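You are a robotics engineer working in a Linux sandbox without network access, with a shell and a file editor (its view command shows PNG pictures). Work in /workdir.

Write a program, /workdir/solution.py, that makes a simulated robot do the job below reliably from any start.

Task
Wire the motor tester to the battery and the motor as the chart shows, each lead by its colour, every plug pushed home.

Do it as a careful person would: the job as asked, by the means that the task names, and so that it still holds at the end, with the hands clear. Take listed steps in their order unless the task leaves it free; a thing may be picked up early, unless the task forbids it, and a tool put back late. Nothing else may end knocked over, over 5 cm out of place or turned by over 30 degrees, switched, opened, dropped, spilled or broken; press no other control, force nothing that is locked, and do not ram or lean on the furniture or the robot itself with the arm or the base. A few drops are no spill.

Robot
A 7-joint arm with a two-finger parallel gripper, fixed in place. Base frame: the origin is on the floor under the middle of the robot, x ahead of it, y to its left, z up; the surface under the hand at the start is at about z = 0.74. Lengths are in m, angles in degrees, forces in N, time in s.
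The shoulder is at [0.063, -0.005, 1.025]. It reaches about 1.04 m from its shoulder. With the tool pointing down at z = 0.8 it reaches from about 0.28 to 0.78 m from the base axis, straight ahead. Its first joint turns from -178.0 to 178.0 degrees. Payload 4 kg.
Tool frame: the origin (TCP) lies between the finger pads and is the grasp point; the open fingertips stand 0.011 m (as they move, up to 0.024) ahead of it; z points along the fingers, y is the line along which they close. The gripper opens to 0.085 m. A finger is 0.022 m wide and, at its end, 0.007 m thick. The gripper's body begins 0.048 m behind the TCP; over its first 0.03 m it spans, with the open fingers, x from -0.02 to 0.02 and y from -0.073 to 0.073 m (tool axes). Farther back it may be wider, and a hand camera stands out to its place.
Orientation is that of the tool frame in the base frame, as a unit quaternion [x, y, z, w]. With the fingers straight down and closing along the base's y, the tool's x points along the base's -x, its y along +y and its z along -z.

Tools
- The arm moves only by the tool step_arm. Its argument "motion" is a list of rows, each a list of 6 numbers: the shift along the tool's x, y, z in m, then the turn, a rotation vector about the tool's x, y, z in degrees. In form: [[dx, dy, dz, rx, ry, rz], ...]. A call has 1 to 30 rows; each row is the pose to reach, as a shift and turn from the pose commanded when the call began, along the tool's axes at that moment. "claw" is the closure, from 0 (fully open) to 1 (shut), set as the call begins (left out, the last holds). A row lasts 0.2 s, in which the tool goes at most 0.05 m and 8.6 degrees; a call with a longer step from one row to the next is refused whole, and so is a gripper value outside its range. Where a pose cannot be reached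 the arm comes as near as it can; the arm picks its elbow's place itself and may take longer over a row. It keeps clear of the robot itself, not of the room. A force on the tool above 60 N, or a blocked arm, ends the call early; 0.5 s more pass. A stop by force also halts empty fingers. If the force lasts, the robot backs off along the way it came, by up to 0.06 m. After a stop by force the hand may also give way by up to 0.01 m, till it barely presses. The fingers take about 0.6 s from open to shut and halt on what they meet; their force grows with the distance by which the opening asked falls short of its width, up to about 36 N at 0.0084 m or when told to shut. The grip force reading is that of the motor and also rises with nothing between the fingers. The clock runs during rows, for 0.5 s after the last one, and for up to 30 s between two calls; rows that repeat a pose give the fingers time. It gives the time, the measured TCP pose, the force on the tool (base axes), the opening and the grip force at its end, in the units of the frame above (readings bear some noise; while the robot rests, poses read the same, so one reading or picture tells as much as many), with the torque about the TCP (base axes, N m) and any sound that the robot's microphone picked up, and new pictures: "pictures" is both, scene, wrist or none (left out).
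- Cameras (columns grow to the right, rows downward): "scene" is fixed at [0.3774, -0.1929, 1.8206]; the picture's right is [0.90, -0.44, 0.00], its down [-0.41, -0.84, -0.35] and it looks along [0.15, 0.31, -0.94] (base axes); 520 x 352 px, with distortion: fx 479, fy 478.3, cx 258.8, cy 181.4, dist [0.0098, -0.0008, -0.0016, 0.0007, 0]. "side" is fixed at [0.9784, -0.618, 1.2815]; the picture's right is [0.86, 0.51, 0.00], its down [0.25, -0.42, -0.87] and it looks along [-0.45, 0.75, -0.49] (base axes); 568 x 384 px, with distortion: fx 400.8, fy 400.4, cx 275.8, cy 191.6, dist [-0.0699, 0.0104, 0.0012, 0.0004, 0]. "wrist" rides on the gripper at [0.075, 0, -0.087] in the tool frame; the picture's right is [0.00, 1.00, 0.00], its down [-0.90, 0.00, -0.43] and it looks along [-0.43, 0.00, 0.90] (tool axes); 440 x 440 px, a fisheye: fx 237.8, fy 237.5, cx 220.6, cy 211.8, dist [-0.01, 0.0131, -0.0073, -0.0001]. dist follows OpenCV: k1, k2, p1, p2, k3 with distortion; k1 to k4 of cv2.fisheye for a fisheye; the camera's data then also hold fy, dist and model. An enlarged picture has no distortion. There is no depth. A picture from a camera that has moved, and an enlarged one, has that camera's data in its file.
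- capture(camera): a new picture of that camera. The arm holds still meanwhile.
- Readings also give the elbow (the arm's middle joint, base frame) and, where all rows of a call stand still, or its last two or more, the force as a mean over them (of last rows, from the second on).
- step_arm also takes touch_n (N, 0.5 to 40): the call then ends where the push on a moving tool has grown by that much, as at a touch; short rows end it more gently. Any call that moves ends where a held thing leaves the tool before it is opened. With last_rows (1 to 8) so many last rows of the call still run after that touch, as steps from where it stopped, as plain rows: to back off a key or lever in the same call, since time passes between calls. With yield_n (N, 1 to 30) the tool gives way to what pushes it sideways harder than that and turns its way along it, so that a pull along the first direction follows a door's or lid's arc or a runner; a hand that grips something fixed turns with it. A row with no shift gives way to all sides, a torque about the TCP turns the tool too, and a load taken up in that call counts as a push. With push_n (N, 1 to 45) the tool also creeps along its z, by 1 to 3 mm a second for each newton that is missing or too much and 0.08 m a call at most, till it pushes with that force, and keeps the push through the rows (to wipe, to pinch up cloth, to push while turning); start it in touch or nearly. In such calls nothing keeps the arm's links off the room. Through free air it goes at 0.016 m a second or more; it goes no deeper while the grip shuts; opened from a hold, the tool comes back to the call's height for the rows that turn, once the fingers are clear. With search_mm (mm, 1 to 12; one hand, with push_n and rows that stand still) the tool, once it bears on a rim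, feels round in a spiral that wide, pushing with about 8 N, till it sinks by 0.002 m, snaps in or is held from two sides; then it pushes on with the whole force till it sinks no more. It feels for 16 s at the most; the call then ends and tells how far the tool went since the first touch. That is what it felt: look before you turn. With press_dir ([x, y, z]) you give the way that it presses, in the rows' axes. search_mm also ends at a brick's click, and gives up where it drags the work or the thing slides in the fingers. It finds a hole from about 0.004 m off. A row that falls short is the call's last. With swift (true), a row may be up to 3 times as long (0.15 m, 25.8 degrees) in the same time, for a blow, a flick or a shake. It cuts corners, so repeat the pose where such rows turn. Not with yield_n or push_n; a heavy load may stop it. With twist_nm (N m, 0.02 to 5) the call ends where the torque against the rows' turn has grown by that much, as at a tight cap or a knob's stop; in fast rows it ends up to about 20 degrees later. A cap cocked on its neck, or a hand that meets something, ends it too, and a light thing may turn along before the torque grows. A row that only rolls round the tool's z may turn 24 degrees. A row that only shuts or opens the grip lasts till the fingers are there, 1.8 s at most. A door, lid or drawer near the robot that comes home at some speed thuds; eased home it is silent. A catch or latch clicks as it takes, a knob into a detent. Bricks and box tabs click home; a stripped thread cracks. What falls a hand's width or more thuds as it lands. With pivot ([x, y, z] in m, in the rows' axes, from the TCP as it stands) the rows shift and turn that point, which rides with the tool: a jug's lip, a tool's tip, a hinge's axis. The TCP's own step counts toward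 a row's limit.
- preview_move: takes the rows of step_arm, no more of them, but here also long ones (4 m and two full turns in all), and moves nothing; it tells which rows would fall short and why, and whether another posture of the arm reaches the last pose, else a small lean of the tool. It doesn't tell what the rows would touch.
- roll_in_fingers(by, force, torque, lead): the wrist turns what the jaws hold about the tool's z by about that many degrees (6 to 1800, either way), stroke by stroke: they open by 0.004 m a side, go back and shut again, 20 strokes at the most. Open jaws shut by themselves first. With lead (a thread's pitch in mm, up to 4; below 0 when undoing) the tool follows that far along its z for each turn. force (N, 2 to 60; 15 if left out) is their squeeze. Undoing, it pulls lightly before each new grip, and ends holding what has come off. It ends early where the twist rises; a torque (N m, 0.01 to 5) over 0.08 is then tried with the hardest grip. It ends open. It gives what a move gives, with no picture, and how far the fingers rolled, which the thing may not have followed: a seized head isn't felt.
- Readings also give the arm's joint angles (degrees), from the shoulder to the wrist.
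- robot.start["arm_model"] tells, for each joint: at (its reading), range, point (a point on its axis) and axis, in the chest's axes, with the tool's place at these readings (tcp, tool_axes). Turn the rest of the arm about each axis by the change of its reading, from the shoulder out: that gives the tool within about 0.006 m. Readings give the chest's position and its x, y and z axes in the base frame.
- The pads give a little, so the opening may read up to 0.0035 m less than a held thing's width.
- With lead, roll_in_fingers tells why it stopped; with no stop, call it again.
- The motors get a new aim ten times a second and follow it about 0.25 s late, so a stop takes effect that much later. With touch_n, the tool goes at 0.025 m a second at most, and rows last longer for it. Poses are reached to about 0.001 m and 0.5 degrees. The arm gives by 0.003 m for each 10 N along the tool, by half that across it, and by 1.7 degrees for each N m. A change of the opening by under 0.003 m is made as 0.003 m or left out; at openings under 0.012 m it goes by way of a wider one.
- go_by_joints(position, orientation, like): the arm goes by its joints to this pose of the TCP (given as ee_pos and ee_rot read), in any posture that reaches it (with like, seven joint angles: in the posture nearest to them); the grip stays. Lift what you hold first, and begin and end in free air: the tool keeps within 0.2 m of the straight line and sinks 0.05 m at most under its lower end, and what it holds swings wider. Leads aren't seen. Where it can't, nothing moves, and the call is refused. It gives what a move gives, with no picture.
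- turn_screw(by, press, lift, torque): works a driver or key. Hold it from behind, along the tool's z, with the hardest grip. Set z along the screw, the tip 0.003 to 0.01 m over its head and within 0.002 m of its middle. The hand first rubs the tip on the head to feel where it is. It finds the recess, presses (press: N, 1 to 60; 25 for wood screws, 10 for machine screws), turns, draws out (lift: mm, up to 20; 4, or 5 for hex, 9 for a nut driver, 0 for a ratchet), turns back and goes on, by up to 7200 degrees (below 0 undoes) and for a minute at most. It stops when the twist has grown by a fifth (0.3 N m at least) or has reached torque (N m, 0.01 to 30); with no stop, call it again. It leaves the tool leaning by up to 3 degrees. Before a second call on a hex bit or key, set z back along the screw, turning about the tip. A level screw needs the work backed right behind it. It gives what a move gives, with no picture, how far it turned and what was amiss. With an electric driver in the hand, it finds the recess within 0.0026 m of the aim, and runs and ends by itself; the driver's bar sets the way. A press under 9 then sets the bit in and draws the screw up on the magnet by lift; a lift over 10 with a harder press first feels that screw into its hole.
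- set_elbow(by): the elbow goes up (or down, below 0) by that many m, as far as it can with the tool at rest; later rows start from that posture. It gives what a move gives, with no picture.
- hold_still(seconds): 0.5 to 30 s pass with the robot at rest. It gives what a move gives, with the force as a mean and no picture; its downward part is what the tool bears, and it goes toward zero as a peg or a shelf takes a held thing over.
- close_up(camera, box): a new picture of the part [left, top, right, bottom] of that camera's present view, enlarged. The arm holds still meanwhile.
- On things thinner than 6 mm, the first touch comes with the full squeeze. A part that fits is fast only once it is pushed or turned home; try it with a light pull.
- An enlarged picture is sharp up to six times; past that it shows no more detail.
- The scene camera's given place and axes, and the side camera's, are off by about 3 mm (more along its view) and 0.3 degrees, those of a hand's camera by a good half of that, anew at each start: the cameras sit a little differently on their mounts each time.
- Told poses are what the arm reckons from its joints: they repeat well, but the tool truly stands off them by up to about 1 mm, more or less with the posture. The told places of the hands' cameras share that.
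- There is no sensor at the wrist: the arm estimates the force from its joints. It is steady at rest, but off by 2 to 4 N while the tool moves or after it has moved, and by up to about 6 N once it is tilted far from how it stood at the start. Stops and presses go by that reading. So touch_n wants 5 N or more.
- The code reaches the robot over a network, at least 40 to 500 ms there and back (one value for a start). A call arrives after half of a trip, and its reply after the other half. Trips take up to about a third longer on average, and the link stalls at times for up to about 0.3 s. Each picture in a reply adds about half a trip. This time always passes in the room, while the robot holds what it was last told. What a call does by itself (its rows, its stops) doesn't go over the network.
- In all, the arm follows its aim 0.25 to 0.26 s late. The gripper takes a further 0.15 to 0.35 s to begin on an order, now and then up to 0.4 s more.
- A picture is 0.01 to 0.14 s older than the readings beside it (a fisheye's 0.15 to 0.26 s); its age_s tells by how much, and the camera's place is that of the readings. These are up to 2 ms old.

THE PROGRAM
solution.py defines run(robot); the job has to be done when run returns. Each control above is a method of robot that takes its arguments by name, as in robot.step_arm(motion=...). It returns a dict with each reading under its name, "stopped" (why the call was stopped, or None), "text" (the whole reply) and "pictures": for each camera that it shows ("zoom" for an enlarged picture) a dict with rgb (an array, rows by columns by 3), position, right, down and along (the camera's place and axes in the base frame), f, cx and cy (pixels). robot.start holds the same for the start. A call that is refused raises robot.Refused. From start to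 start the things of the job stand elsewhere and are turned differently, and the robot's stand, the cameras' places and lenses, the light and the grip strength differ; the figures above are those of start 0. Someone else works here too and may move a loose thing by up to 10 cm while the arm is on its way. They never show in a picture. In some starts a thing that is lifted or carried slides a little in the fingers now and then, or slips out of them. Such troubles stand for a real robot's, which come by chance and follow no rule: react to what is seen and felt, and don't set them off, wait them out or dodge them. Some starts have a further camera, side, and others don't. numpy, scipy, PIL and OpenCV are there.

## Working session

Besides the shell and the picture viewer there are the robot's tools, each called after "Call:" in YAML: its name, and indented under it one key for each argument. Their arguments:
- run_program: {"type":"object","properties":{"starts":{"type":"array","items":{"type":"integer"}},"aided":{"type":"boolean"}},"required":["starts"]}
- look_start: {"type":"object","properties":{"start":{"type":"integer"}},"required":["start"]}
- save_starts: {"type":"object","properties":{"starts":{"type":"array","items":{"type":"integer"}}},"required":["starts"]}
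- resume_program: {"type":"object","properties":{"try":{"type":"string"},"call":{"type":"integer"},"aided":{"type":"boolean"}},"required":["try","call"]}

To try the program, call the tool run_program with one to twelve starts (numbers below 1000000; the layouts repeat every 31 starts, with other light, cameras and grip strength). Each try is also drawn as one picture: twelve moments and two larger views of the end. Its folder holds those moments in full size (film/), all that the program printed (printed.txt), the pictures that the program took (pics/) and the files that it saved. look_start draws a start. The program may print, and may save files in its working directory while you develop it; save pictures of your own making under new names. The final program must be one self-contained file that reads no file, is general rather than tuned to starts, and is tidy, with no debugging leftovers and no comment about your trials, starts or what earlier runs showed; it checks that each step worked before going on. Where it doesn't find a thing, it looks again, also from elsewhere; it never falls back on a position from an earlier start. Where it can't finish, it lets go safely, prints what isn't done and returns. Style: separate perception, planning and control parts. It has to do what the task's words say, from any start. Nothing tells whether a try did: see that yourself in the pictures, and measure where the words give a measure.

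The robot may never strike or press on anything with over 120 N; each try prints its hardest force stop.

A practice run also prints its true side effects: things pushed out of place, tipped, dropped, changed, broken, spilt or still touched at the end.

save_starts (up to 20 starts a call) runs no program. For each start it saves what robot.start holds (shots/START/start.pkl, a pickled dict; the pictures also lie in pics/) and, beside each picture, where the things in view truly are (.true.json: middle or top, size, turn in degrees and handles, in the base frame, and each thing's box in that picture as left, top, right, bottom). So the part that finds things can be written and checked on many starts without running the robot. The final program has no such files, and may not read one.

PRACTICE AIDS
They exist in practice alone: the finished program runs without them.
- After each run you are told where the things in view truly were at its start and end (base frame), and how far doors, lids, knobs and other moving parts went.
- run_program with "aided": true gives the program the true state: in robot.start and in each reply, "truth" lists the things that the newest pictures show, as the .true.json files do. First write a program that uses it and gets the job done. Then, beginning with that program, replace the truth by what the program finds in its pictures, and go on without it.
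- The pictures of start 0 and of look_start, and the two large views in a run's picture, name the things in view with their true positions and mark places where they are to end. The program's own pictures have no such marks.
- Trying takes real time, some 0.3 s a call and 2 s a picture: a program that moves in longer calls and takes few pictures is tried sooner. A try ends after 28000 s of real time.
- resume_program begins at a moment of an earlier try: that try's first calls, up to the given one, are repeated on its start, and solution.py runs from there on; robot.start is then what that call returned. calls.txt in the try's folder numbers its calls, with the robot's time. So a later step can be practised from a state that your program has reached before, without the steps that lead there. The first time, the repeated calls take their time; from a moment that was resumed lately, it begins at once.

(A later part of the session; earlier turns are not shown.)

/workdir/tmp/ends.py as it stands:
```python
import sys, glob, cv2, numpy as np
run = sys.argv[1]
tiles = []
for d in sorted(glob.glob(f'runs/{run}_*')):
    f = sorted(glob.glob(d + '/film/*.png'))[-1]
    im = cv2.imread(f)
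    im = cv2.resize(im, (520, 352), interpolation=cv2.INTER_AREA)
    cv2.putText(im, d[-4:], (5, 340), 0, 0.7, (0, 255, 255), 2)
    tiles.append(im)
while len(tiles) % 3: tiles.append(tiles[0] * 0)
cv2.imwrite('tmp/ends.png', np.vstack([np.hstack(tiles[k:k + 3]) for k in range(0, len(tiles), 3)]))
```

```bash
cd /workdir && cat src/23_plugs.py src/30_plan.py
```

```text
# ---- Colours ---------------------------------------------------------------------------

HUES = {"red": (-45, 14), "orange": (14, 67), "yellow": (67, 112), "blue": (-150, -60)}
LYING = TABLE + PLUG_RADIUS
FINGER_ROW = 0.06


def balanced(rgb):
    """The picture's colours in units of its plain, light background."""
    pixels = rgb[::3, ::3].reshape(-1, 3).astype(np.float32)
    high, low = pixels.max(axis=1), pixels.min(axis=1)
    plain = (low > 0.45 * high) & (high > 0.55 * np.percentile(high, 90))
    return rgb.astype(np.float32) / np.maximum(np.median(pixels[plain] if plain.any() else pixels, axis=0), 1)


def ramp(values, zero, one):
    return np.clip((values - zero) / (one - zero), 0, 1)


def shades(colours):
    """For each lead's colour, for the pins' gold and for any colour, how much each pixel shows it (0 to 1)."""
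    colours = cv2.GaussianBlur(colours, (0, 0), 0.7)
    red, green, blue = np.moveaxis(colours, 2, 0)
    light = colours.max(axis=2)
    purity = np.hypot(red - green, green - blue) / (light + 0.15)
    hue = np.degrees(np.arctan2(green - blue, red - green))
    coloured = ramp(purity, 0.16, 0.34)
    maps = {name: coloured * ramp(np.minimum(hue - low, high - hue), -4, 4) for name, (low, high) in HUES.items()}
    plain = ((light > 0.6) & (purity < 0.12)).astype(np.float32)
    size = (max(light.shape) // 4 | 1,) * 2
    light = light * (cv2.blur(plain, size) + 0.02) / (cv2.blur(light * plain, size) + 0.02)
    maps["black"] = ramp(light, 0.7, 0.5) * (1 - coloured)
    maps["gold"] = np.maximum(ramp(purity, 0.08, 0.2) * ramp(np.abs(hue - 78), 40, 25), ramp(light, 1.15, 1.3))
    maps["any"] = np.maximum(coloured, maps["black"])
    return {name: values.astype(np.float32) for name, values in maps.items()}


class Sight:
    """What a view shows of the leads."""

    def __init__(self, view, colours=None):
        self.view = view
        self.maps = shades(balanced(view.rgb) if colours is None else colours)

    def shows(self, name, points):
        pixels = self.view.project(points)
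        return sample(self.maps[name], pixels) * self.view.inside(pixels)


def from_above(tiles, frame, half_size):
    """Joins pictures taken from one place into a sight straight down on the area round the frame's origin."""
    eye = tiles[0].pose.p
    focal = (eye[2] - LYING) / (0.7 * MM)
    width, height = (2 * np.array(half_size) / (0.7 * MM)).astype(int)
    offset = frame.local(eye)[:2] * [1, -1] / (0.7 * MM)
    view = View(dict(rgb=np.ones((height, width, 3), np.float32), position=eye, f=focal,
                     right=frame.R[:, 0], down=-frame.R[:, 1], along=-UP,
                     cx=width / 2 + offset[0], cy=height / 2 + offset[1]))
    points = view.on_plane(np.dstack(np.meshgrid(np.arange(width), np.arange(height))), LYING)
    for tile in sorted(tiles, key=lambda tile: tile.focal[0]):
        pixels = tile.project(points)
        inside = tile.inside(pixels, 2) & (pixels[..., 1] < tile.centre[1] + FINGER_ROW * tile.focal[1])
        view.rgb[inside] = sample(balanced(tile.rgb), pixels[inside])
    return Sight(view, view.rgb)


# ---- Plugs and cables ------------------------------------------------------------------

class Piece(NamedTuple):
    """A plug's body or as long a piece of cable: its front, the way it points, and how well that fits the pictures."""
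    front: np.ndarray
    axis: np.ndarray
    radius: float = PLUG_RADIUS
    match: float = 1.0

    def at(self, along):
        return self.front + along * self.axis

    @property
    def middle(self):
        return self.at(-BODY_LENGTH / 2)

    @property
    def pitch(self):
        return math.degrees(math.asin(self.axis[2]))

    @property
    def is_plug(self):
        return self.radius == PLUG_RADIUS

    def turned_round(self):
        return self._replace(front=self.at(-BODY_LENGTH), axis=-self.axis)


def mirrored(half):
    """An outline from one of its sides."""
    return np.vstack([half, np.array(half) * [1, -1, 1, -1, 1, 1]])


# Points on outlines: along and across (mm), the outward way, the depth of an end face, and the weight.
PIN = mirrored([(s, 2, 0, 1, 0, 0.6) for s in (4, 7, 10, 13)] + [(16, 0.3, 1, 0, 0, 1.2)])
FRONT = mirrored([(0, 3.4, 1, 0, 4.4, 0.8), (0, 4.6, 1, 0, 3.3, 0.8)])
BODY = mirrored([(s, 5.9, 0, 1, 0, 1) for s in np.linspace(-25.5, -2, 7)])
REAR = mirrored([(-27.5, 4.9, -1, 0, -3, 0.8), (-32, 3.2, 0, 1, 0, 0.7), (-35, 2.7, 0, 1, 0, 0.7),
                 (-40, 2, 0, 1, 0, 0.5), (-44, 2, 0, 1, 0, 0.5)])
SHOULDER = mirrored([(s, 5.9, 0, 1, 0, 1) for s in (-20, -22.5, -25)]
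                    + [(-27.2, 4.9, -1, 0, -1.5, 2), (-31, 3.3, 0, 1, 0, 1), (-34, 2.8, 0, 1, 0, 1)])
CABLE = mirrored([(s, 2, 0, 1, 0, 1) for s in np.linspace(-23.5, -4, 7)])


def outline_of(colour, radius):
    """The parts of the outline of a plug or a cable, each with its colour."""
    return [(colour, np.vstack([FRONT, BODY, REAR])), ("gold", PIN)] if radius == PLUG_RADIUS else [(colour, CABLE)]


def outline_match(sight, outline, fronts, axes, gaps):
    """For each pose of a piece, the contrast (up to 1) across its outline, sampled at the gaps (mm) from it."""
    rays = unit(fronts - BODY_LENGTH / 2 * axes - sight.view.pose.p)
    across = np.cross(axes, rays)
    slant = np.abs((axes * rays).sum(axis=1)) / np.linalg.norm(across, axis=1)
    total = 0
    for name, part in outline:
        s, y, out_s, out_y, depth, weight = part.T
        for gap, sign in itertools.product(gaps, (-1, 1)):
            step = gap if sign > 0 else -np.minimum(gap, np.where(out_s, gap, np.abs(y) - 0.6))
            along = s + step * out_s + slant[:, None] * depth
            points = along[..., None] * axes[:, None] + (y + step * out_y)[:, None] * unit(across)[:, None]
            total = total - sign * sight.shows(name, fronts[:, None] + MM * points) @ weight
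    return total / len(gaps) / sum(part[:, 5].sum() for _, part in outline)


def climb(score, start, steps, halvings):
    """The parameters with the best score near the start, and that score; score takes a batch."""
    moves = grid(*[(0, -step, step) if step else (0,) for step in steps])
    best = np.array(start, float)
    for _ in range(halvings + 1):
        for _ in range(12):
            values = score(best + moves)
            best = best + moves[values.argmax()]
            if values.argmax() == 0:
                break
        moves = moves / 2
    return best, values.max()


def fronts_and_axes(middles, headings, pitches):
    heading, pitch = np.radians(headings), np.radians(pitches)
    axes = np.stack([np.cos(heading) * np.cos(pitch), np.sin(heading) * np.cos(pitch), np.sin(pitch)], axis=-1)
    return middles + BODY_LENGTH / 2 * axes, axes


def thickness_of(sight, colour, hidden):
    """How far (m) each pixel lies within a thing of that colour; hidden blocks and bulky things count as nothing."""
    view = sight.view
    solid = cv2.morphologyEx((sight.maps[colour] > 0.5).astype(np.uint8), cv2.MORPH_CLOSE, disc(1))
    solid[view.covered(hidden)] = 0
    pixel = view.pose.local(view.on_plane(np.array(solid.shape[::-1]) / 2, LYING))[2] / view.focal[0]
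    thickness = cv2.distanceTransform(solid, cv2.DIST_L2, 5) * pixel
    off_bulk = cv2.distanceTransform((thickness < 12 * MM).astype(np.uint8), cv2.DIST_L2, 5) * pixel
    return thickness * (off_bulk > 18 * MM)


def spread_out(points, spacing):
    """Those of the points that are not within the spacing of an earlier one that is kept."""
    kept = []
    while len(points):
        kept.append(points[0])
        points = points[np.linalg.norm(points - points[0], axis=1) > spacing]
    return np.array(kept).reshape(-1, 3)


def find_plugs(sight, colour, hidden):
    """The plugs of a colour that a sight shows, taken to lie flat; the best match comes first."""
    thickness = thickness_of(sight, colour, hidden)
    rows, cols = np.nonzero(thickness > 3.6 * MM)
    pixels = np.column_stack([cols, rows])[np.argsort(-thickness[rows, cols])]
    seeds = spread_out(sight.view.on_plane(pixels, LYING), 3 * MM)[:500]
    x = np.array([[*seed, heading, 0] for seed in seeds for heading in range(0, 360, 10)]).reshape(-1, 5)

    def score(x, gaps=(1.2, 2.6)):
        return outline_match(sight, outline_of(colour, PLUG_RADIUS), *fronts_and_axes(x[:, :3], *x[:, 3:].T), gaps)

    values, found = score(x, gaps=(3,)) if len(x) else np.zeros(1), []
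    while values.max() > 0.3 and len(found) < 16:
        start = x[values.argmax()]
        values[(np.linalg.norm(x[:, :3] - start[:3], axis=1) < 8 * MM) & (np.abs(wrap(x[:, 3] - start[3])) < 45)] = 0
        best, match = climb(score, start, (2 * MM, 2 * MM, 0, 5, 0), 2)
        found.append(Piece(*fronts_and_axes(best[:3], *best[3:]), match=match))
    return distinct([plug for plug in found if plug.match > 0.5])


def distinct(plugs):
    """The plugs by their match, without those that are a poorer sighting of another."""
    plugs = sorted(plugs, key=lambda plug: -plug.match)
    return [plug for k, plug in enumerate(plugs)
            if all(np.linalg.norm(plug.middle - other.middle) > 28 * MM for other in plugs[:k])]


def find_cable(sight, colour, hidden):
    """The fairly straight pieces of a lead's cable that a sight shows, taken to lie flat."""
    thickness = thickness_of(sight, colour, hidden)
    rows, cols = np.nonzero(thickness > 1.2 * MM)
    points = sight.view.on_plane(np.column_stack([cols, rows]), TABLE + CABLE_RADIUS)
    found = []
    for seed in spread_out(points, 8 * MM):
        near = points[np.linalg.norm(points - seed, axis=1) < 14 * MM]
        if len(near) > 10:
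            (across, along), ways = np.linalg.eigh(np.cov(near[:, :2].T))
            if across < (1.6 * MM) ** 2 and along > (6 * MM) ** 2:
                front, axis = fronts_and_axes(near.mean(axis=0), heading_of(ways[:, 1]), 0)
                match = outline_match(sight, outline_of(colour, CABLE_RADIUS), front[None], axis[None], gaps=(2, 4))[0]
                found.append(Piece(front, axis, CABLE_RADIUS, match))
    return [piece for piece in found if piece.match > 0.55]


def fit_piece(sights, colour, piece):
    """The piece's pose in space from sights that were taken from different places."""
    frame = on_table(*piece.middle[:2], heading_of(piece.axis), TABLE + piece.radius)
    outline = outline_of(colour, piece.radius)

    def poses(x):
        return fronts_and_axes(frame.apply(x[..., :3] * MM), heading_of(piece.axis) + x[..., 3], x[..., 4])

    def score(*gaps):
        return lambda x: np.mean([outline_match(sight, outline, *poses(x), gaps) for sight in sights], axis=0)

    slide, aside = (1, 0) if piece.is_plug else (0, 14)
    starts = grid((0,), np.arange(-aside, aside + 1, 2), np.arange(0, 2.5 * aside + 1, 4), (0,), (0,))
    best = starts[(score(2.6)(starts) - np.linalg.norm(starts, axis=1) / 200).argmax()]
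    best, _ = climb(score(1.2, 2.6), best, (1.5 * slide, 1.5, 4, 4, 8 * slide), 1)
    best, match = climb(score(0.4, 0.9, 1.6), best, (0.5 * slide, 0.5, 1.5, 1.5, 4 * slide), 2)
    if best[2] < 1.5:
        best, match = climb(score(0.4, 0.9, 1.6), best * [1, 1, 0, 1, 0], (0.5 * slide, 0.5, 0, 1.5, 0), 2)
    return Piece(*poses(best), piece.radius, match)


def stand_out(sight, colour, seat):
    """How far the plug in a socket stands out from home, or None if no plug of that colour is in it."""
    outs = np.arange(-3, 16, 0.25) * MM
    fronts, axes = seat.front - outs[:, None] * seat.axis, np.tile(seat.axis, (len(outs), 1))
    values = outline_match(sight, [(colour, SHOULDER)], fronts, axes, gaps=(0.6, 1.2, 2))
    return outs[values.argmax()] if values.max() > 0.3 else None


# ---- Leads -----------------------------------------------------------------------------

SURE = 0.65
LONGEST_HOP = 55 * MM


class Lead(NamedTuple):
    """A lead as it lies. Of its two ends a seated one comes first, and one that is not seen is guessed."""
    ends: np.ndarray
    plugs: dict  # the loose plugs that are seen, by the number of their end
    loose: tuple  # the numbers of the ends that are not seated
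    pieces: list  # the plugs and pieces of cable by which it may be taken
    arcs: np.ndarray  # how far along the lead each piece lies from the two ends

    def shows(self, end):
        return end in self.plugs and self.plugs[end].match > SURE

    def middles(self):
        return np.array([piece.middle for piece in self.pieces]).reshape(-1, 3)

    def touches(self, points):
        """Whether the points lie on or by the lead, as seen from above."""
        tree = KDTree(np.vstack([self.middles(), self.ends])[:, :2])
        return tree.query(points[..., :2], distance_upper_bound=15 * MM)[0] < math.inf

    def near(self, end):
        """The lead with only those pieces that are close to an end."""
        kept = np.flatnonzero(self.arcs[:, end] < 0.08)
        return self._replace(pieces=[self.pieces[k] for k in kept], arcs=self.arcs[kept])


def trace_lead(plugs, cable, root):
    """Links a lead's loose plugs and the root of its seated end, if any, with the pieces of its cable."""
    loose = (0, 1) if root is None else (1,)
    plugs = dict(zip(loose, distinct(plugs)))
    pieces = [*plugs.values(), *cable]
    points = np.array([root] * loose[0] + [piece.middle for piece in pieces])
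    gaps = np.linalg.norm(points[:, None, :2] - points[:, :2], axis=2)
    ways = shortest_path(np.where(gaps < LONGEST_HOP, gaps, 0), directed=False)
    linked = np.where(ways < 1.5 * LEAD_LENGTH, ways, -1)
    known = loose[0] + len(plugs)
    first = 0 if known else linked[(linked >= 0).sum(axis=1).argmax()].argmax()
    ends = [first, 1 if known == 2 else linked[first].argmax()]
    near = ways[loose[0]:, ends].min(axis=1, keepdims=True)
    far = np.maximum(np.maximum(linked, gaps)[loose[0]:, ends], LEAD_LENGTH - near)
    arcs = np.where(ways[loose[0]:, ends] == near, near, far)
    off_plugs = gaps[loose[0]:, loose[0]:known].min(axis=1, initial=math.inf)
    kept = [k for k, piece in enumerate(pieces) if near[k, 0] < LEAD_LENGTH
            and (piece.match > SURE if piece.is_plug else off_plugs[k] > 38 * MM)]
    return Lead(points[ends], plugs, loose, [pieces[k] for k in kept], arcs[kept])


# ======================================================================================
# Planning
# ======================================================================================

TRAVEL_HEIGHT = TABLE + 0.29
HOVER = 0.075
WRIST_BACK = 0.285
WRIST_REACH = 0.68
POLE = np.array([-0.08, 0.0])


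def by_cost(plans):
    return sorted(plans, key=lambda plan: plan.cost)


class Route(NamedTuple):
    """The way to a goal: by the joints to a pose high over the table, and from there straight down."""
    high: Pose
    posture: np.ndarray
    goal: Pose
    cost: float


class Reach:
    """Finds postures and routes for the arm."""

    def __init__(self, kinematics):
        self.kinematics = kinematics
        self.shoulder = kinematics.points[1] * [1, 0, 1]

    def high_pose(self, pose):
        """The pose over this one from which the arm can swing without meeting anything."""
        p = np.array([*pose.p[:2], max(pose.p[2], TRAVEL_HEIGHT)])
        for _ in range(round((p[2] - pose.p[2]) / 0.01)):
            wrist = p - WRIST_BACK * pose.R[:, 2] - self.shoulder
            if np.linalg.norm(wrist) > WRIST_REACH:
                p -= 0.01 * unit(wrist * [1, 1, 0])
        return Pose(p, pose.R)

    def ease(self, q):
        """How far the postures are from the joints' limits, the stand's pole and the table (about degrees)."""
        elbow = self.kinematics.forward(q)[2][:, 3]
        return np.min([self.kinematics.margin(q).min(axis=1),
                       300 * (np.linalg.norm(elbow[:, :2] - POLE, axis=1) - 0.13),
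                       300 * (elbow[:, 0] - POLE[0] - 0.04),
                       100 * (elbow[:, 2] - TABLE - 0.2)], axis=0)

    def follow(self, q, poses):
        """The postures at the end of a path, and their least ease on the way."""
        least = self.ease(q)
        for pose in poses:
            q, reached = self.kinematics.solve(q, *pose, rounds=2)
            least = np.where(reached, np.minimum(least, self.ease(q)), -math.inf)
        return q, least

    def routes(self, now, goal, onward=()):
        """Routes to the goal in postures that can go on along the onward poses."""
        q, high = self.kinematics.postures(*goal), self.high_pose(goal)
        if not len(q):
            return []
        top, ease = self.follow(q, straight(goal, high, step=0.05))
        ease = np.minimum(ease, self.follow(q, onward)[1])
        costs = np.maximum(0, 20 - ease) + 0.03 * np.abs(top - now).max(axis=1) + 0.03 * np.abs(q[:, 2])
        return [Route(high, top[k], goal, costs[k]) for k in np.flatnonzero(ease > 4)]


def plan_view(reach, now, mount, eye, target, heading):
    """Routes that bring the camera to about the eye, with its side of the hand to about the heading."""
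    routes = []
    for inward in (0.0, 0.06, -0.06, 0.12, 0.18):
        place = eye - inward * unit(eye * [1, 1, 0])
        ray = target - place
        for turn in (0, 15, -15, 30, -30):
            slant = math.degrees(math.atan2(ray @ level(heading + turn), -ray[2]))
            axes = hand_axes(heading + turn, np.clip(0, slant - 5, slant + 20))
            routes += [route._replace(cost=route.cost + 0.1 * abs(turn) + 100 * abs(inward))
                       for route in reach.routes(now, Pose(place - axes @ mount.p, axes))]
        if len(routes) > 5 and min(route.cost for route in routes) < 15:
            break
    return routes
```

```bash
cd /workdir && cat src/31_transfer.py
```

```text
# ---- The bench -------------------------------------------------------------------------

# In the tester's frame: about where the chart leans, and how far to the sides and the front there is room to work.
CHART_PLANE = Pose(np.array([0, 0.09, 0]), Rotation.from_euler("x", -36, degrees=True).as_matrix())
SIDE_LIMIT = 0.5
FRONT_LIMIT = -0.28


class Socket(NamedTuple):
    device: str
    seat: Piece

    @property
    def upright(self):
        return self.seat.pitch < -45


class Bench:
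    """The devices, the chart behind them, the colour that belongs in each socket, and the sockets that are done."""

    def __init__(self, poses):
        self.frame = poses["tester"]
        self.facing = heading_of(self.frame.R[:, 1])
        self.devices = [block(pose, *b[:4], 0, b[4]) for name, pose in poses.items() for b in DEVICES[name]["blocks"]]
        self.chart = self.frame.then(CHART_PLANE)
        self.sockets = [Socket(name, Piece(poses[name].apply(place), poses[name].R @ DEVICES[name]["inward"]))
                        for name in ("battery", "tester", "motor") for place in socket_places(name)]
        self.wiring = ()
        self.seated = set()

    def name(self, index):
        return f"{self.wiring[index]} plug for the {self.sockets[index].device}"

    def without(self, index):
        """The bench as it is with this socket empty."""
        bench = copy.copy(self)
        bench.seated = self.seated - {index}
        return bench

    def fixtures(self):
        """Blocks round the devices and the seated plugs."""
        seats = [self.sockets[k].seat for k in self.seated]
        return self.devices + [block(frame_of(state_of(seat)), -48, 0, -6.5, 6.5, -6.5, 6.5) for seat in seats]

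    def obstacles(self):
        """Blocks round the fixtures, the chart, and the wall at the table's left end."""
        return self.fixtures() + [block(self.chart, -245, 245, -12, 200, 0, 340),
                                  block(self.frame, -900, -660, -900, 900, 0, 900)]

    def sockets_of(self, colour):
        return [socket for socket, wanted in zip(self.sockets, self.wiring) if wanted == colour]

    def partner(self, index):
        """The socket for the other end of the same lead."""
        return next(k for k, wanted in enumerate(self.wiring) if wanted == self.wiring[index] and k != index)

    def side(self, colour):
        """1 for a lead that runs from the tester to the right, -1 for one that runs to the left."""
        return np.sign(sum(self.frame.local(socket.seat.front)[0] for socket in self.sockets_of(colour)))

    def root(self, colour):
        """Where a lead's cable leaves its seated plug, or None."""
        return next((self.sockets[k].seat.at(SLEEVE_END) for k in self.seated if self.wiring[k] == colour), None)

    def open_colours(self):
        return [colour for colour in COLOURS if sum(self.wiring[k] == colour for k in self.seated) < 2]

    def under(self, sockets, places):
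        """How deep the places lie within the part of the table that leads in these sockets come to cover."""
        span = [self.frame.local(socket.seat.front)[0] for socket in sockets if not socket.upright]
        x, y, _ = np.moveaxis(self.frame.local(places), -1, 0)
        return np.min([x - min(span) + 0.045, max(span) + 0.045 - x, y + 0.125], axis=0)

    def beyond(self, places):
        """How far the places lie outside the part of the table that is safely away from its edges."""
        x, y, _ = np.moveaxis(self.frame.local(places), -1, 0)
        return np.maximum(np.abs(x) - SIDE_LIMIT, FRONT_LIMIT - y)


# ---- Taking and carrying ---------------------------------------------------------------

SETBACK = 4 * MM
CARRY_HEIGHT = TABLE + 0.085
PLUG_POINTS = MM * np.vstack([grid((0, -14, -28, -36), (-6, 6), (-6, 6)), [[8, 0, 0], [16, 0, 0]]])


def state_of(piece):
    """The place of a piece's front, its heading, its pitch and its roll."""
    return np.array([*piece.front, heading_of(piece.axis), piece.pitch, 0])


def frame_of(state):
    """A piece's frame: the origin at its front, x along it, z down."""
    return Pose(state[:3], hand_axes(*state[3:]))


def by_way_of(*states):
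    """The states after the first, in steps that the arm makes in a row."""
    way = []
    for a, b in itertools.pairwise(states):
        n = max(1, math.ceil(np.linalg.norm(b[:3] - a[:3]) / 0.02), math.ceil(np.linalg.norm(b[3:] - a[3:]) / 6))
        way += list(np.linspace(a, b, n + 1)[1:])
    return way


def placed(state, place, height):
    """The state moved to that height over the place."""
    return np.array([*place[:2], height, *state[3:]])


class Grip(NamedTuple):
    """How a piece is taken: the hand's tilt, its opening, and how far the pads reach below the piece's axis."""
    tilt: float
    opening: float
    sink: float

    def tool(self):
        """The tool's pose in the piece's frame."""
        sin, cos = math.sin(math.radians(self.tilt)), math.cos(math.radians(self.tilt))
        p = [-SETBACK - PAD_HALF_WIDTH * cos - PAD_END * sin, 0, self.sink - PAD_HALF_WIDTH * sin - PAD_END * cos]
        return Pose(np.array(p), Rotation.from_euler("y", self.tilt, degrees=True).as_matrix())


class Transfer(NamedTuple):
    """A way to take a piece of a lead from where it lies to a goal; the states are those of the piece."""
    grip: Grip
    lying: np.ndarray
    carry: list
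    goal: np.ndarray
    cost: float

    def tool(self, state):
        return frame_of(state).then(self.grip.tool())

    def lookouts(self):
        """Two poses over the piece, from which the camera sees it from its left and from its right."""
        outward = abs(wrap(self.lying[3] - heading_of(self.lying))) < 60
        axes = hand_axes(self.lying[3], self.grip.tilt if outward else min(self.grip.tilt, 25))
        middle = frame_of(self.lying).apply([-BODY_LENGTH / 2, 0, 0])
        return [Pose(middle - axes @ [0.024, side, 0.127], axes) for side in (-0.04, 0.04)]

    def path(self, start):
        """All the poses of the tool from the start on."""
        grasp = self.tool(self.lying)
        above = grasp.shifted(HOVER * UP)
        return [*straight(start, above), *straight(above, grasp), *map(self.tool, self.carry), self.tool(self.goal)]

    def way_back(self):
        """The poses of the tool from the end of the carry back to just over where the piece lay."""
        return [*map(self.tool, self.carry[::-1]), self.tool(self.lying).shifted(3 * MM * UP)]

    def is_clear(self, obstacles):
        """Whether the hand and what it holds keep off the obstacles."""
        held = np.concatenate([frame_of(state).apply(PLUG_POINTS) for state in self.carry[2:]])
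        return (clearance(held, obstacles) > 4 * MM
                and hand_clearance(map(self.tool, self.carry), 12 * MM, obstacles) > 2 * MM
                and hand_clearance([*self.lookouts(), self.tool(self.goal)], self.grip.opening, obstacles) > 1.5 * MM)


class Errand(NamedTuple):
    """A piece of a lead, and a function that gives the transfers for it from a sighting of it and the sights."""
    piece: Piece
    plan: Callable
    cost: float = 0.0


def hand_clearance(poses, opening, obstacles):
    return clearance(np.concatenate([pose.apply(hand_points(opening)) for pose in poses]), obstacles)


def clutter(sights, colour, piece, grip):
    """How much of the table under the fingers, and of the piece itself, other things cover (0 to 1)."""
    frame, half = frame_of(state_of(piece)), grip.opening / 2 / MM
    offsets = (max(5, piece.radius / MM + 2), *(half + np.array([0, 2.5, 5, 7.5, 11])))
    sides = grid(np.arange(-11, 12, 2), (-1, 1), offsets)
    tips = np.column_stack([MM * sides[:, 0], MM * sides[:, 1] * sides[:, 2], np.full(len(sides), PAD_END)])
    tips = frame.then(grip.tool()).apply(tips) * [1, 1, 0] + (piece.middle[2] - piece.radius / 3) * UP
    body = frame.apply(MM * grid(np.arange(-36, 0, 2), (-1.5, 1.5), (-piece.radius / MM / 2,)))
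    others = [name for name in COLOURS if name != colour]
    covered = [sight.shows("any", tips).mean() + sum(sight.shows(name, body).mean() for name in others)
               for sight in sights if sight.view.inside(sight.view.project(piece.middle))]
    return np.mean(covered or 0)


def grips_for(piece, colour, sights, obstacles, tilts):
    """The grips that the obstacles leave room for, each with its cost."""
    frame, found = frame_of(state_of(piece)), []
    for tilt, tilt_cost in tilts:
        options = []
        for opening, opening_cost in ((20 * MM, 0), (16 * MM, 3)) if piece.is_plug else ((14 * MM, 0),):
            grip = Grip(tilt, opening, 4.7 * MM)
            lowest = frame.then(grip.tool()).apply(hand_points(opening))[:, 2].min()
            grip = grip._replace(sink=grip.sink - excess(TABLE + 0.15 * piece.radius, lowest))
            grasp = frame.then(grip.tool())
            descent = [grasp.shifted(height * UP) for height in (0, 0.02, 0.045, HOVER)]
            room = hand_clearance(descent, opening, obstacles)
            if room > 2 * MM:
                cost = tilt_cost + opening_cost + excess(6, room / MM) + 200 * clutter(sights, colour, piece, grip)
                options.append((cost, grip))
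        found += sorted(options)[:1]
    return found


def plan_takes(reach, now, errands, sights, limit):
    """Routes to the first lookouts of the better transfers for the errands, each with its errand and transfer."""
    options, least = [], math.inf
    for errand in errands:
        for transfer in errand.plan(errand.piece, sights) if errand.cost < least else ():
            cost = errand.cost + transfer.cost
            if transfer.cost < limit and cost < least:
                first, second = transfer.lookouts()
                for route in reach.routes(now, first, straight(first, second) + transfer.path(second)):
                    options.append((route._replace(cost=route.cost + cost), errand, transfer))
                    least = min(least, route.cost + cost)
    return options


def best_transfer(reach, joints, pose, transfers, limit):
    """The best of the transfers that the arm can make from where it is at a cost within the limit, or None."""
    best, least = None, limit
    for transfer in transfers:
        cost = transfer.cost + 0.1 * abs(wrap(transfer.lying[3] - heading_of(pose.R[:, 0])))
        if cost < least:
            ease = reach.follow(joints[None], transfer.path(pose))[1][0]
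            if ease > 2 and cost + excess(20, ease) < least:
                best, least = transfer, cost + excess(20, ease)
    return best


# ---- Plugging --------------------------------------------------------------------------

def plan_plugging(bench, colour, socket, far_end, plug, sights):
    """Transfers, the best first, that take a plug to a socket without a twist in its lead, whose far end is given."""
    obstacles = bench.obstacles()
    if socket.upright:
        tilts = ((45, 0), (35, 4), (55, 4))
        ends = [(bench.facing + turn, -90, 0, abs(turn - 135) / 15) for turn in range(60, 271, 30)]
    else:
        tilts = ((10, 0), (25, 3), (40, 8))
        ends = [(heading_of(socket.seat.axis), 0, roll, abs(roll) / 3) for roll in (0, -15, 15)]
    lying, chord = state_of(plug), heading_of(plug.front - far_end)
    lying[3] = chord + wrap(lying[3] - chord)
    chord += wrap(heading_of(socket.seat.front - far_end) - chord)
    slackened = plug.front + 0.02 * unit(far_end - plug.front) * (bench.root(colour) is not None)
    before, transfers = socket.seat.at(-PIN_LENGTH - 9 * MM), []
    for grip_cost, grip in grips_for(plug, colour, sights, obstacles, tilts):
        for heading, pitch, roll, end_cost in ends:
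            seat = np.array([*socket.seat.front, chord + wrap(heading - chord), pitch, roll])
            for height in (CARRY_HEIGHT, CARRY_HEIGHT + 0.04):
                carry = by_way_of(lying, placed(lying, slackened, height), placed(seat, before, height),
                                  placed(seat, before, before[2]))
                transfer = Transfer(grip, lying, carry, seat, grip_cost + end_cost)
                if transfer.is_clear(obstacles):
                    transfers.append(transfer)
                    break
    return by_cost(transfers)


def plan_regrips(reach, now, bench, index, out):
    """Routes to over a plug that stands out of its socket, each with a transfer whose way back leads to the table."""
    socket, colour = bench.sockets[index], bench.wiring[index]
    far_end = bench.sockets[bench.partner(index)].seat.at(SLEEVE_END)
    x = bench.frame.local(0.75 * socket.seat.front + 0.25 * far_end)[0]
    place = bench.frame.apply([x, -0.18, PLUG_RADIUS])
    laid, options = Piece(place, unit((place - far_end) * [1, 1, 0])), []
    for transfer in plan_plugging(bench, colour, socket, far_end, laid, []):
        grasp = transfer.tool(transfer.goal).shifted(-out * socket.seat.axis)
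        above = grasp.shifted(HOVER * UP)
        options += [(route._replace(cost=route.cost + transfer.cost), grasp, transfer)
                    for route in reach.routes(now, above, straight(above, grasp) + transfer.way_back())]
    return options


def plan_order(bench, leads):
    """The order of the sockets, such that no lead is in the way of a later plug.

    Leads between front sockets come first, the nearest to the devices before the others. The arches up to the
    battery come last, the inner one before the outer one.
    """
    def depth(colour):
        return -bench.frame.local(leads[colour].ends)[:, 1].mean() if colour in leads else math.inf

    upright = [k for k, socket in enumerate(bench.sockets) if socket.upright]
    arched = [bench.wiring[k] for k in upright]
    colours = sorted((colour for colour in COLOURS if colour not in arched), key=depth) + arched
    return [k for colour in colours for k, wanted in enumerate(bench.wiring)
            if wanted == colour and k not in upright] + upright[::-1]


def end_for(bench, index, lead):
    """The loose end of a lead that lies best for a socket."""
    first, second = (socket.seat.front for socket in bench.sockets_of(bench.wiring[index]))
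    outward = bench.sockets[index].seat.front - (first + second) / 2
    return max(lead.loose, key=lambda end: lead.ends[end] @ outward)


def ends_to_clear(bench, index, leads):
    """The loose ends, each with its colour, that seating this socket's lead would cover, tangle or hem in."""
    colour = bench.wiring[index]
    lead, ends = leads[colour], []
    if bench.root(colour) is not None:
        return ends
    for name, other in leads.items():
        if name != colour:
            ends += [(name, end) for end in other.loose if bench.under(bench.sockets_of(colour), other.ends[end]) > 0]
            crossing = lead.touches(other.middles())
            if crossing.any() and bench.side(name) != bench.side(colour):
                ends.append((name, min(other.loose, key=lambda end: other.arcs[crossing, end].min())))
    last = 1 - end_for(bench, index, lead)
    if not (lead.shows(last) and grips_for(lead.plugs[last], colour, [], bench.obstacles(), [(10, 0)])):
        ends.append((colour, last))
    return ends


# ---- Dragging --------------------------------------------------------------------------

DRAG_HEIGHT = TABLE + 0.06


def parking_cost(bench, sights, colour, places):
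    """How bad the places are for a plug to lie at: among other leads, by the devices, astray, or hard to reach."""
    crowd = 0
    for sight in sights:
        others = cv2.blur(sum(sight.maps[name] for name in COLOURS if name != colour), (101, 101))
        pixels = sight.view.project(places)
        crowd = np.maximum(crowd, sample(others, pixels) * sight.view.inside(pixels))
    room = np.min([b.distance(places) for b in bench.fixtures()], axis=0)
    x, y, _ = np.moveaxis(bench.frame.local(places), -1, 0)
    radius = np.linalg.norm(places[..., :2], axis=-1)
    return (200 * crowd + 600 * excess(0.07, room) + 300 * excess(bench.under(bench.sockets, places), -0.03)
            + 200 * excess(y, -0.03) + 150 * excess(0, bench.side(colour) * (x + 0.03))
            + 1000 * excess(bench.beyond(places), -0.03) + 300 * (excess(radius, 0.72) + excess(0.38, radius)))


def crossing_cost(bench, leads, colour, starts, ends):
    """How bad it is for a lead to run along these lines: over a device, over other leads, or by their plugs."""
    line = starts + np.multiply.outer(np.linspace(0, 1, 13), ends - starts)
    cost = 20 * (np.min([b.distance(line).min(axis=0) for b in bench.devices], axis=0) < 5 * MM)
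    for name, other in leads.items():
        if name != colour:
            cost += (40 if bench.side(name) != bench.side(colour) else 6) * other.touches(line).any(axis=0)
            for plug in other.plugs.values():
                cost += 12 * (np.linalg.norm(line - plug.middle, axis=-1).min(axis=0) < 0.03)
    return cost


def trailing(end, arc, handle, goals, root):
    """Where a loose end comes to lie if the lead is taken, at the arc's length from it, to the goals."""
    gaps = np.linalg.norm(end - goals, axis=1, keepdims=True) + 1e-6
    towed = goals + (end - goals) * np.minimum(1, max(arc, np.linalg.norm(end - handle)) / gaps)
    ahead = end - handle if root is None else arc * unit((goals - root) * [1, 1, 0])
    stiff = ramp(arc, 0.12, 0.04)
    return stiff * (goals + ahead) + (1 - stiff) * towed


def pushed(end, handles, shifts):
    """Where a loose end comes to lie, for each handle and shift, if the lead is stiff enough to push it ahead."""
    ways = (end - handles) * [1, 1, 0]
    ways /= np.linalg.norm(ways, axis=1, keepdims=True) + MM
    return end + excess(ways @ shifts.T, 0)[..., None] * ways[:, None]


def plan_shift(bench, colour, shift, piece, sights):
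    """Transfers, the best first, that lift a piece of a lead and lay it down shifted, in line with a seated end."""
    obstacles, root, turn, transfers = bench.obstacles(), bench.root(colour), 0, []
    if root is not None:
        askew = wrap(heading_of(piece.axis) - heading_of(piece.middle - root))
        turn = wrap(heading_of(piece.middle + shift - root) - heading_of(piece.middle - root))
        turn -= askew if piece.is_plug else wrap(2 * askew) / 2
    for way in (piece, piece.turned_round()):
        lying, height = state_of(way), max(DRAG_HEIGHT, way.front[2] + 0.03)
        front = way.middle + shift + BODY_LENGTH / 2 * level(lying[3] + turn)
        goal = np.array([*front[:2], TABLE + way.radius + 4 * MM, lying[3] + turn, 0, 0])
        carry = by_way_of(lying, placed(lying, lying, height), placed(goal, goal, height), goal)
        transfers += [Transfer(grip, lying, carry, goal, cost)
                      for cost, grip in grips_for(way, colour, sights, obstacles, ((0, 0), (20, 6), (40, 12)))]
    return by_cost(transfer for transfer in transfers if transfer.is_clear(obstacles))


def plan_drags(bench, leads, colour, end, sights, tried):
    """Errands, the best first, that bring an end of a lead into the open; places that were tried count as worse."""
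    lead, root, steps = leads[colour], bench.root(colour), np.arange(-0.24, 0.25, 0.02)
    shifts, handles = grid(steps, steps, (0,)), lead.middles()
    goals = handles[:, None] + shifts
    if not len(handles):
        return []
    costs = 0.5 * parking_cost(bench, sights, colour, goals) + 40 * np.linalg.norm(shifts, axis=1)
    costs += (30 * lead.arcs[:, end] + 15 * tries_at(tried, handles))[:, None]
    if root is not None and lead.shows(end) and lead.plugs[end].axis @ (lead.ends[end] - root) < 0:
        costs[[not piece.is_plug for piece in lead.pieces]] += 60  # only the plug's own turn undoes a kink
    costs[bench.beyond(goals) > 0] = math.inf
    for k, place in enumerate(lead.ends):
        arcs, after = lead.arcs[:, k, None], place
        if k in lead.loose:
            after = np.array([trailing(place, *case, root) for case in zip(arcs[:, 0], handles, goals)])
            costs += parking_cost(bench, sights, colour, after)
            costs += 1000 * excess(bench.beyond(pushed(place, handles, shifts)), max(0, bench.beyond(place)))
            costs += 600 * excess(0.05, np.linalg.norm(after - place, axis=2)) * (k == end)
            if root is not None and any(socket.upright for socket in bench.sockets_of(colour)):
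                wrist = np.linalg.norm((after - WRIST_BACK * math.sqrt(0.5) * unit(after - root))[..., :2], axis=-1)
                costs += 300 * (excess(0.43, wrist) + excess(wrist, WRIST_REACH))
        else:
            slack = np.maximum(arcs - 0.02, np.linalg.norm(handles - place, axis=1, keepdims=True))
            costs[np.linalg.norm(goals - place, axis=2) > slack] = math.inf
        costs += 100 * excess(0.6 * arcs, np.linalg.norm(goals - after, axis=2))
        costs += crossing_cost(bench, leads, colour, goals, after)
    costs += 0.5 * crossing_cost(bench, leads, colour, goals, handles[:, None])
    return by_cost(Errand(piece, functools.partial(plan_shift, bench, colour, shifts[row.argmin()]), row.min())
                   for piece, row in zip(lead.pieces, costs) if row.min() < math.inf)


def tries_at(tried, places):
    """How often the hand has reached for each of the places."""
    return (np.linalg.norm(places[..., None, :] - np.reshape(tried, (-1, 3)), axis=-1) < 0.02).sum(axis=-1)
```

```bash
cd /workdir && python tmp/ends.py 057 && cmp solution.py tmp/final_v7.py && cmp solution.py runs/057_start3071/solution.py && echo same && for d in runs/057_*; do echo "$d: $(cat $d/printed.txt | tr '\n' '|')"; done; awk 'length>120' solution.py | wc -l
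```

```text
same
runs/057_start3059: 
runs/057_start3060: 
runs/057_start3061: 
runs/057_start3062: 
runs/057_start3063: 
runs/057_start3064: 
runs/057_start3065: 
runs/057_start3067: 
runs/057_start3068: 
runs/057_start3069: 
runs/057_start3070: 
runs/057_start3071: 
0
```

View /workdir/tmp/ends.png

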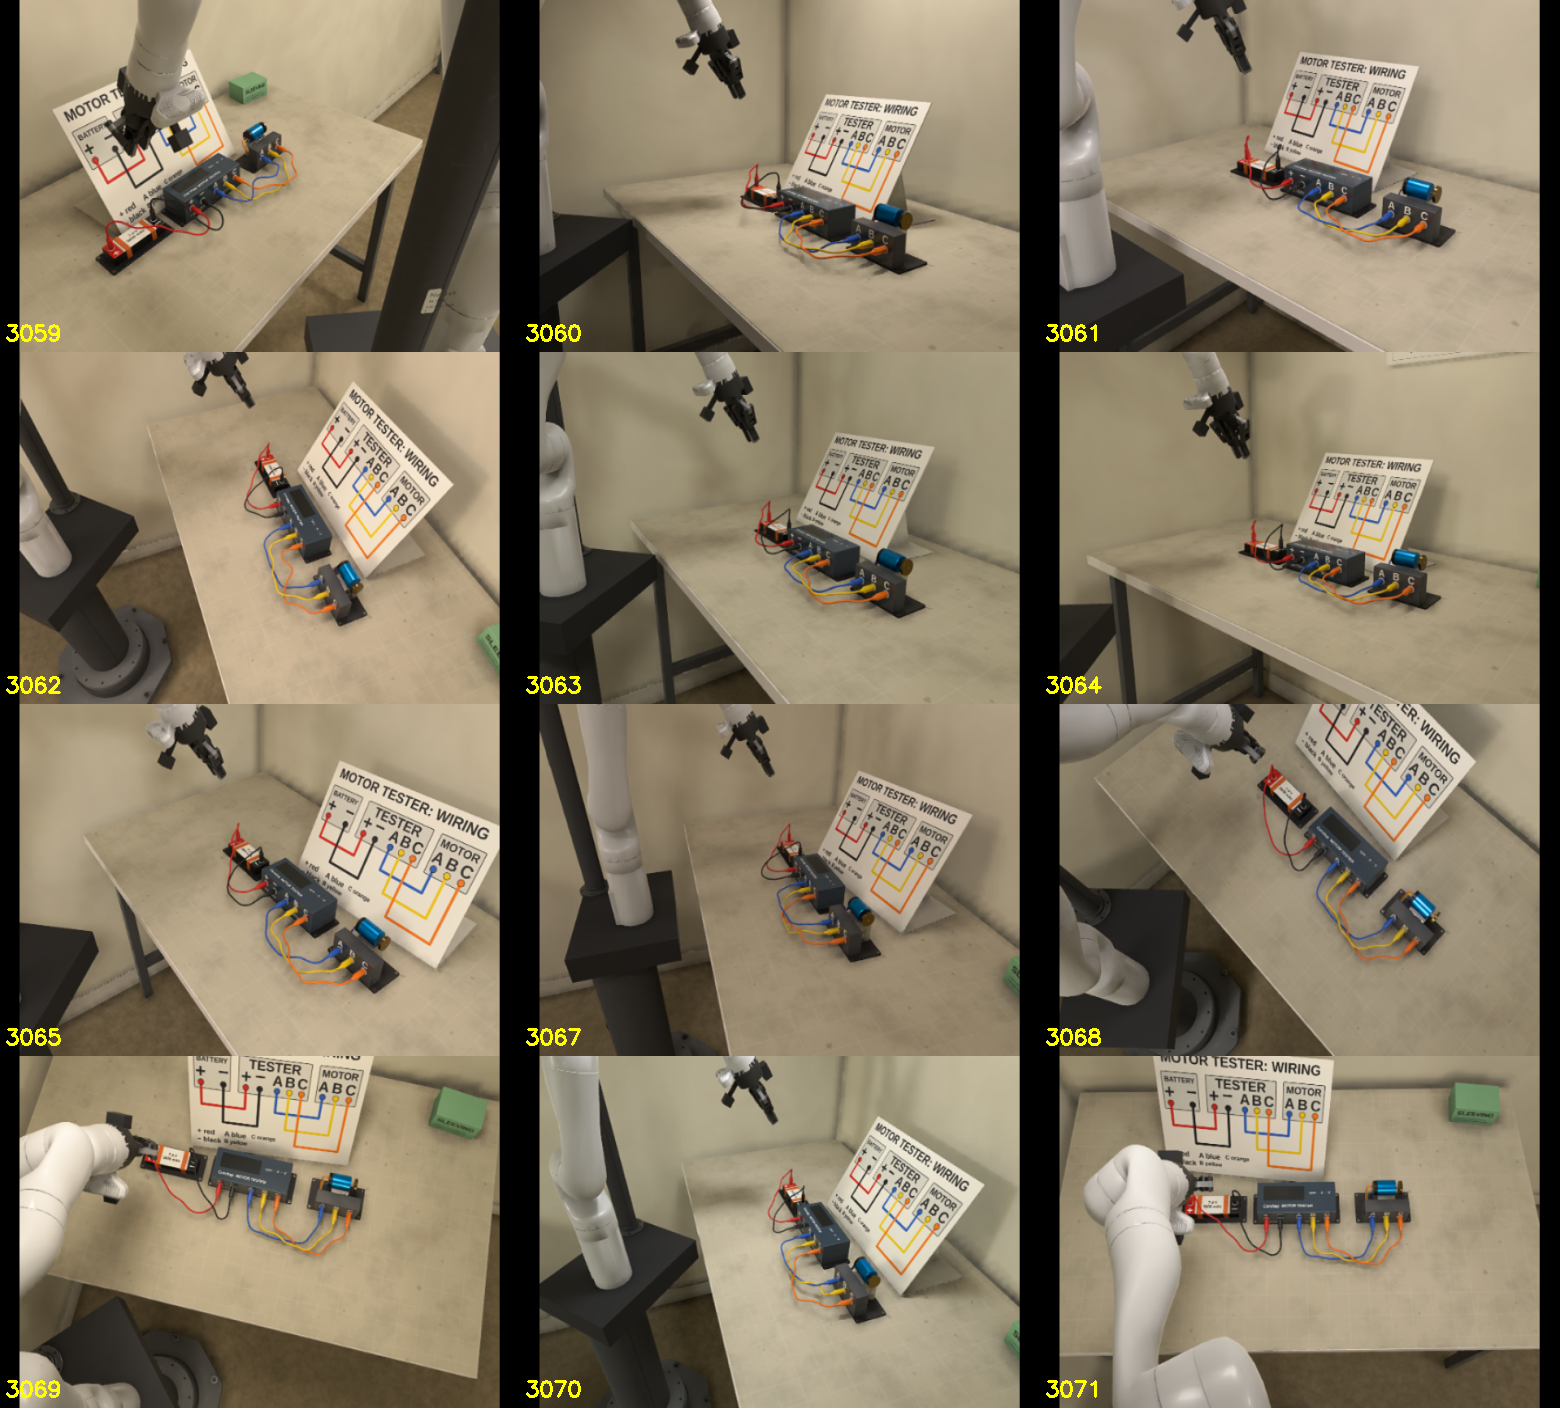

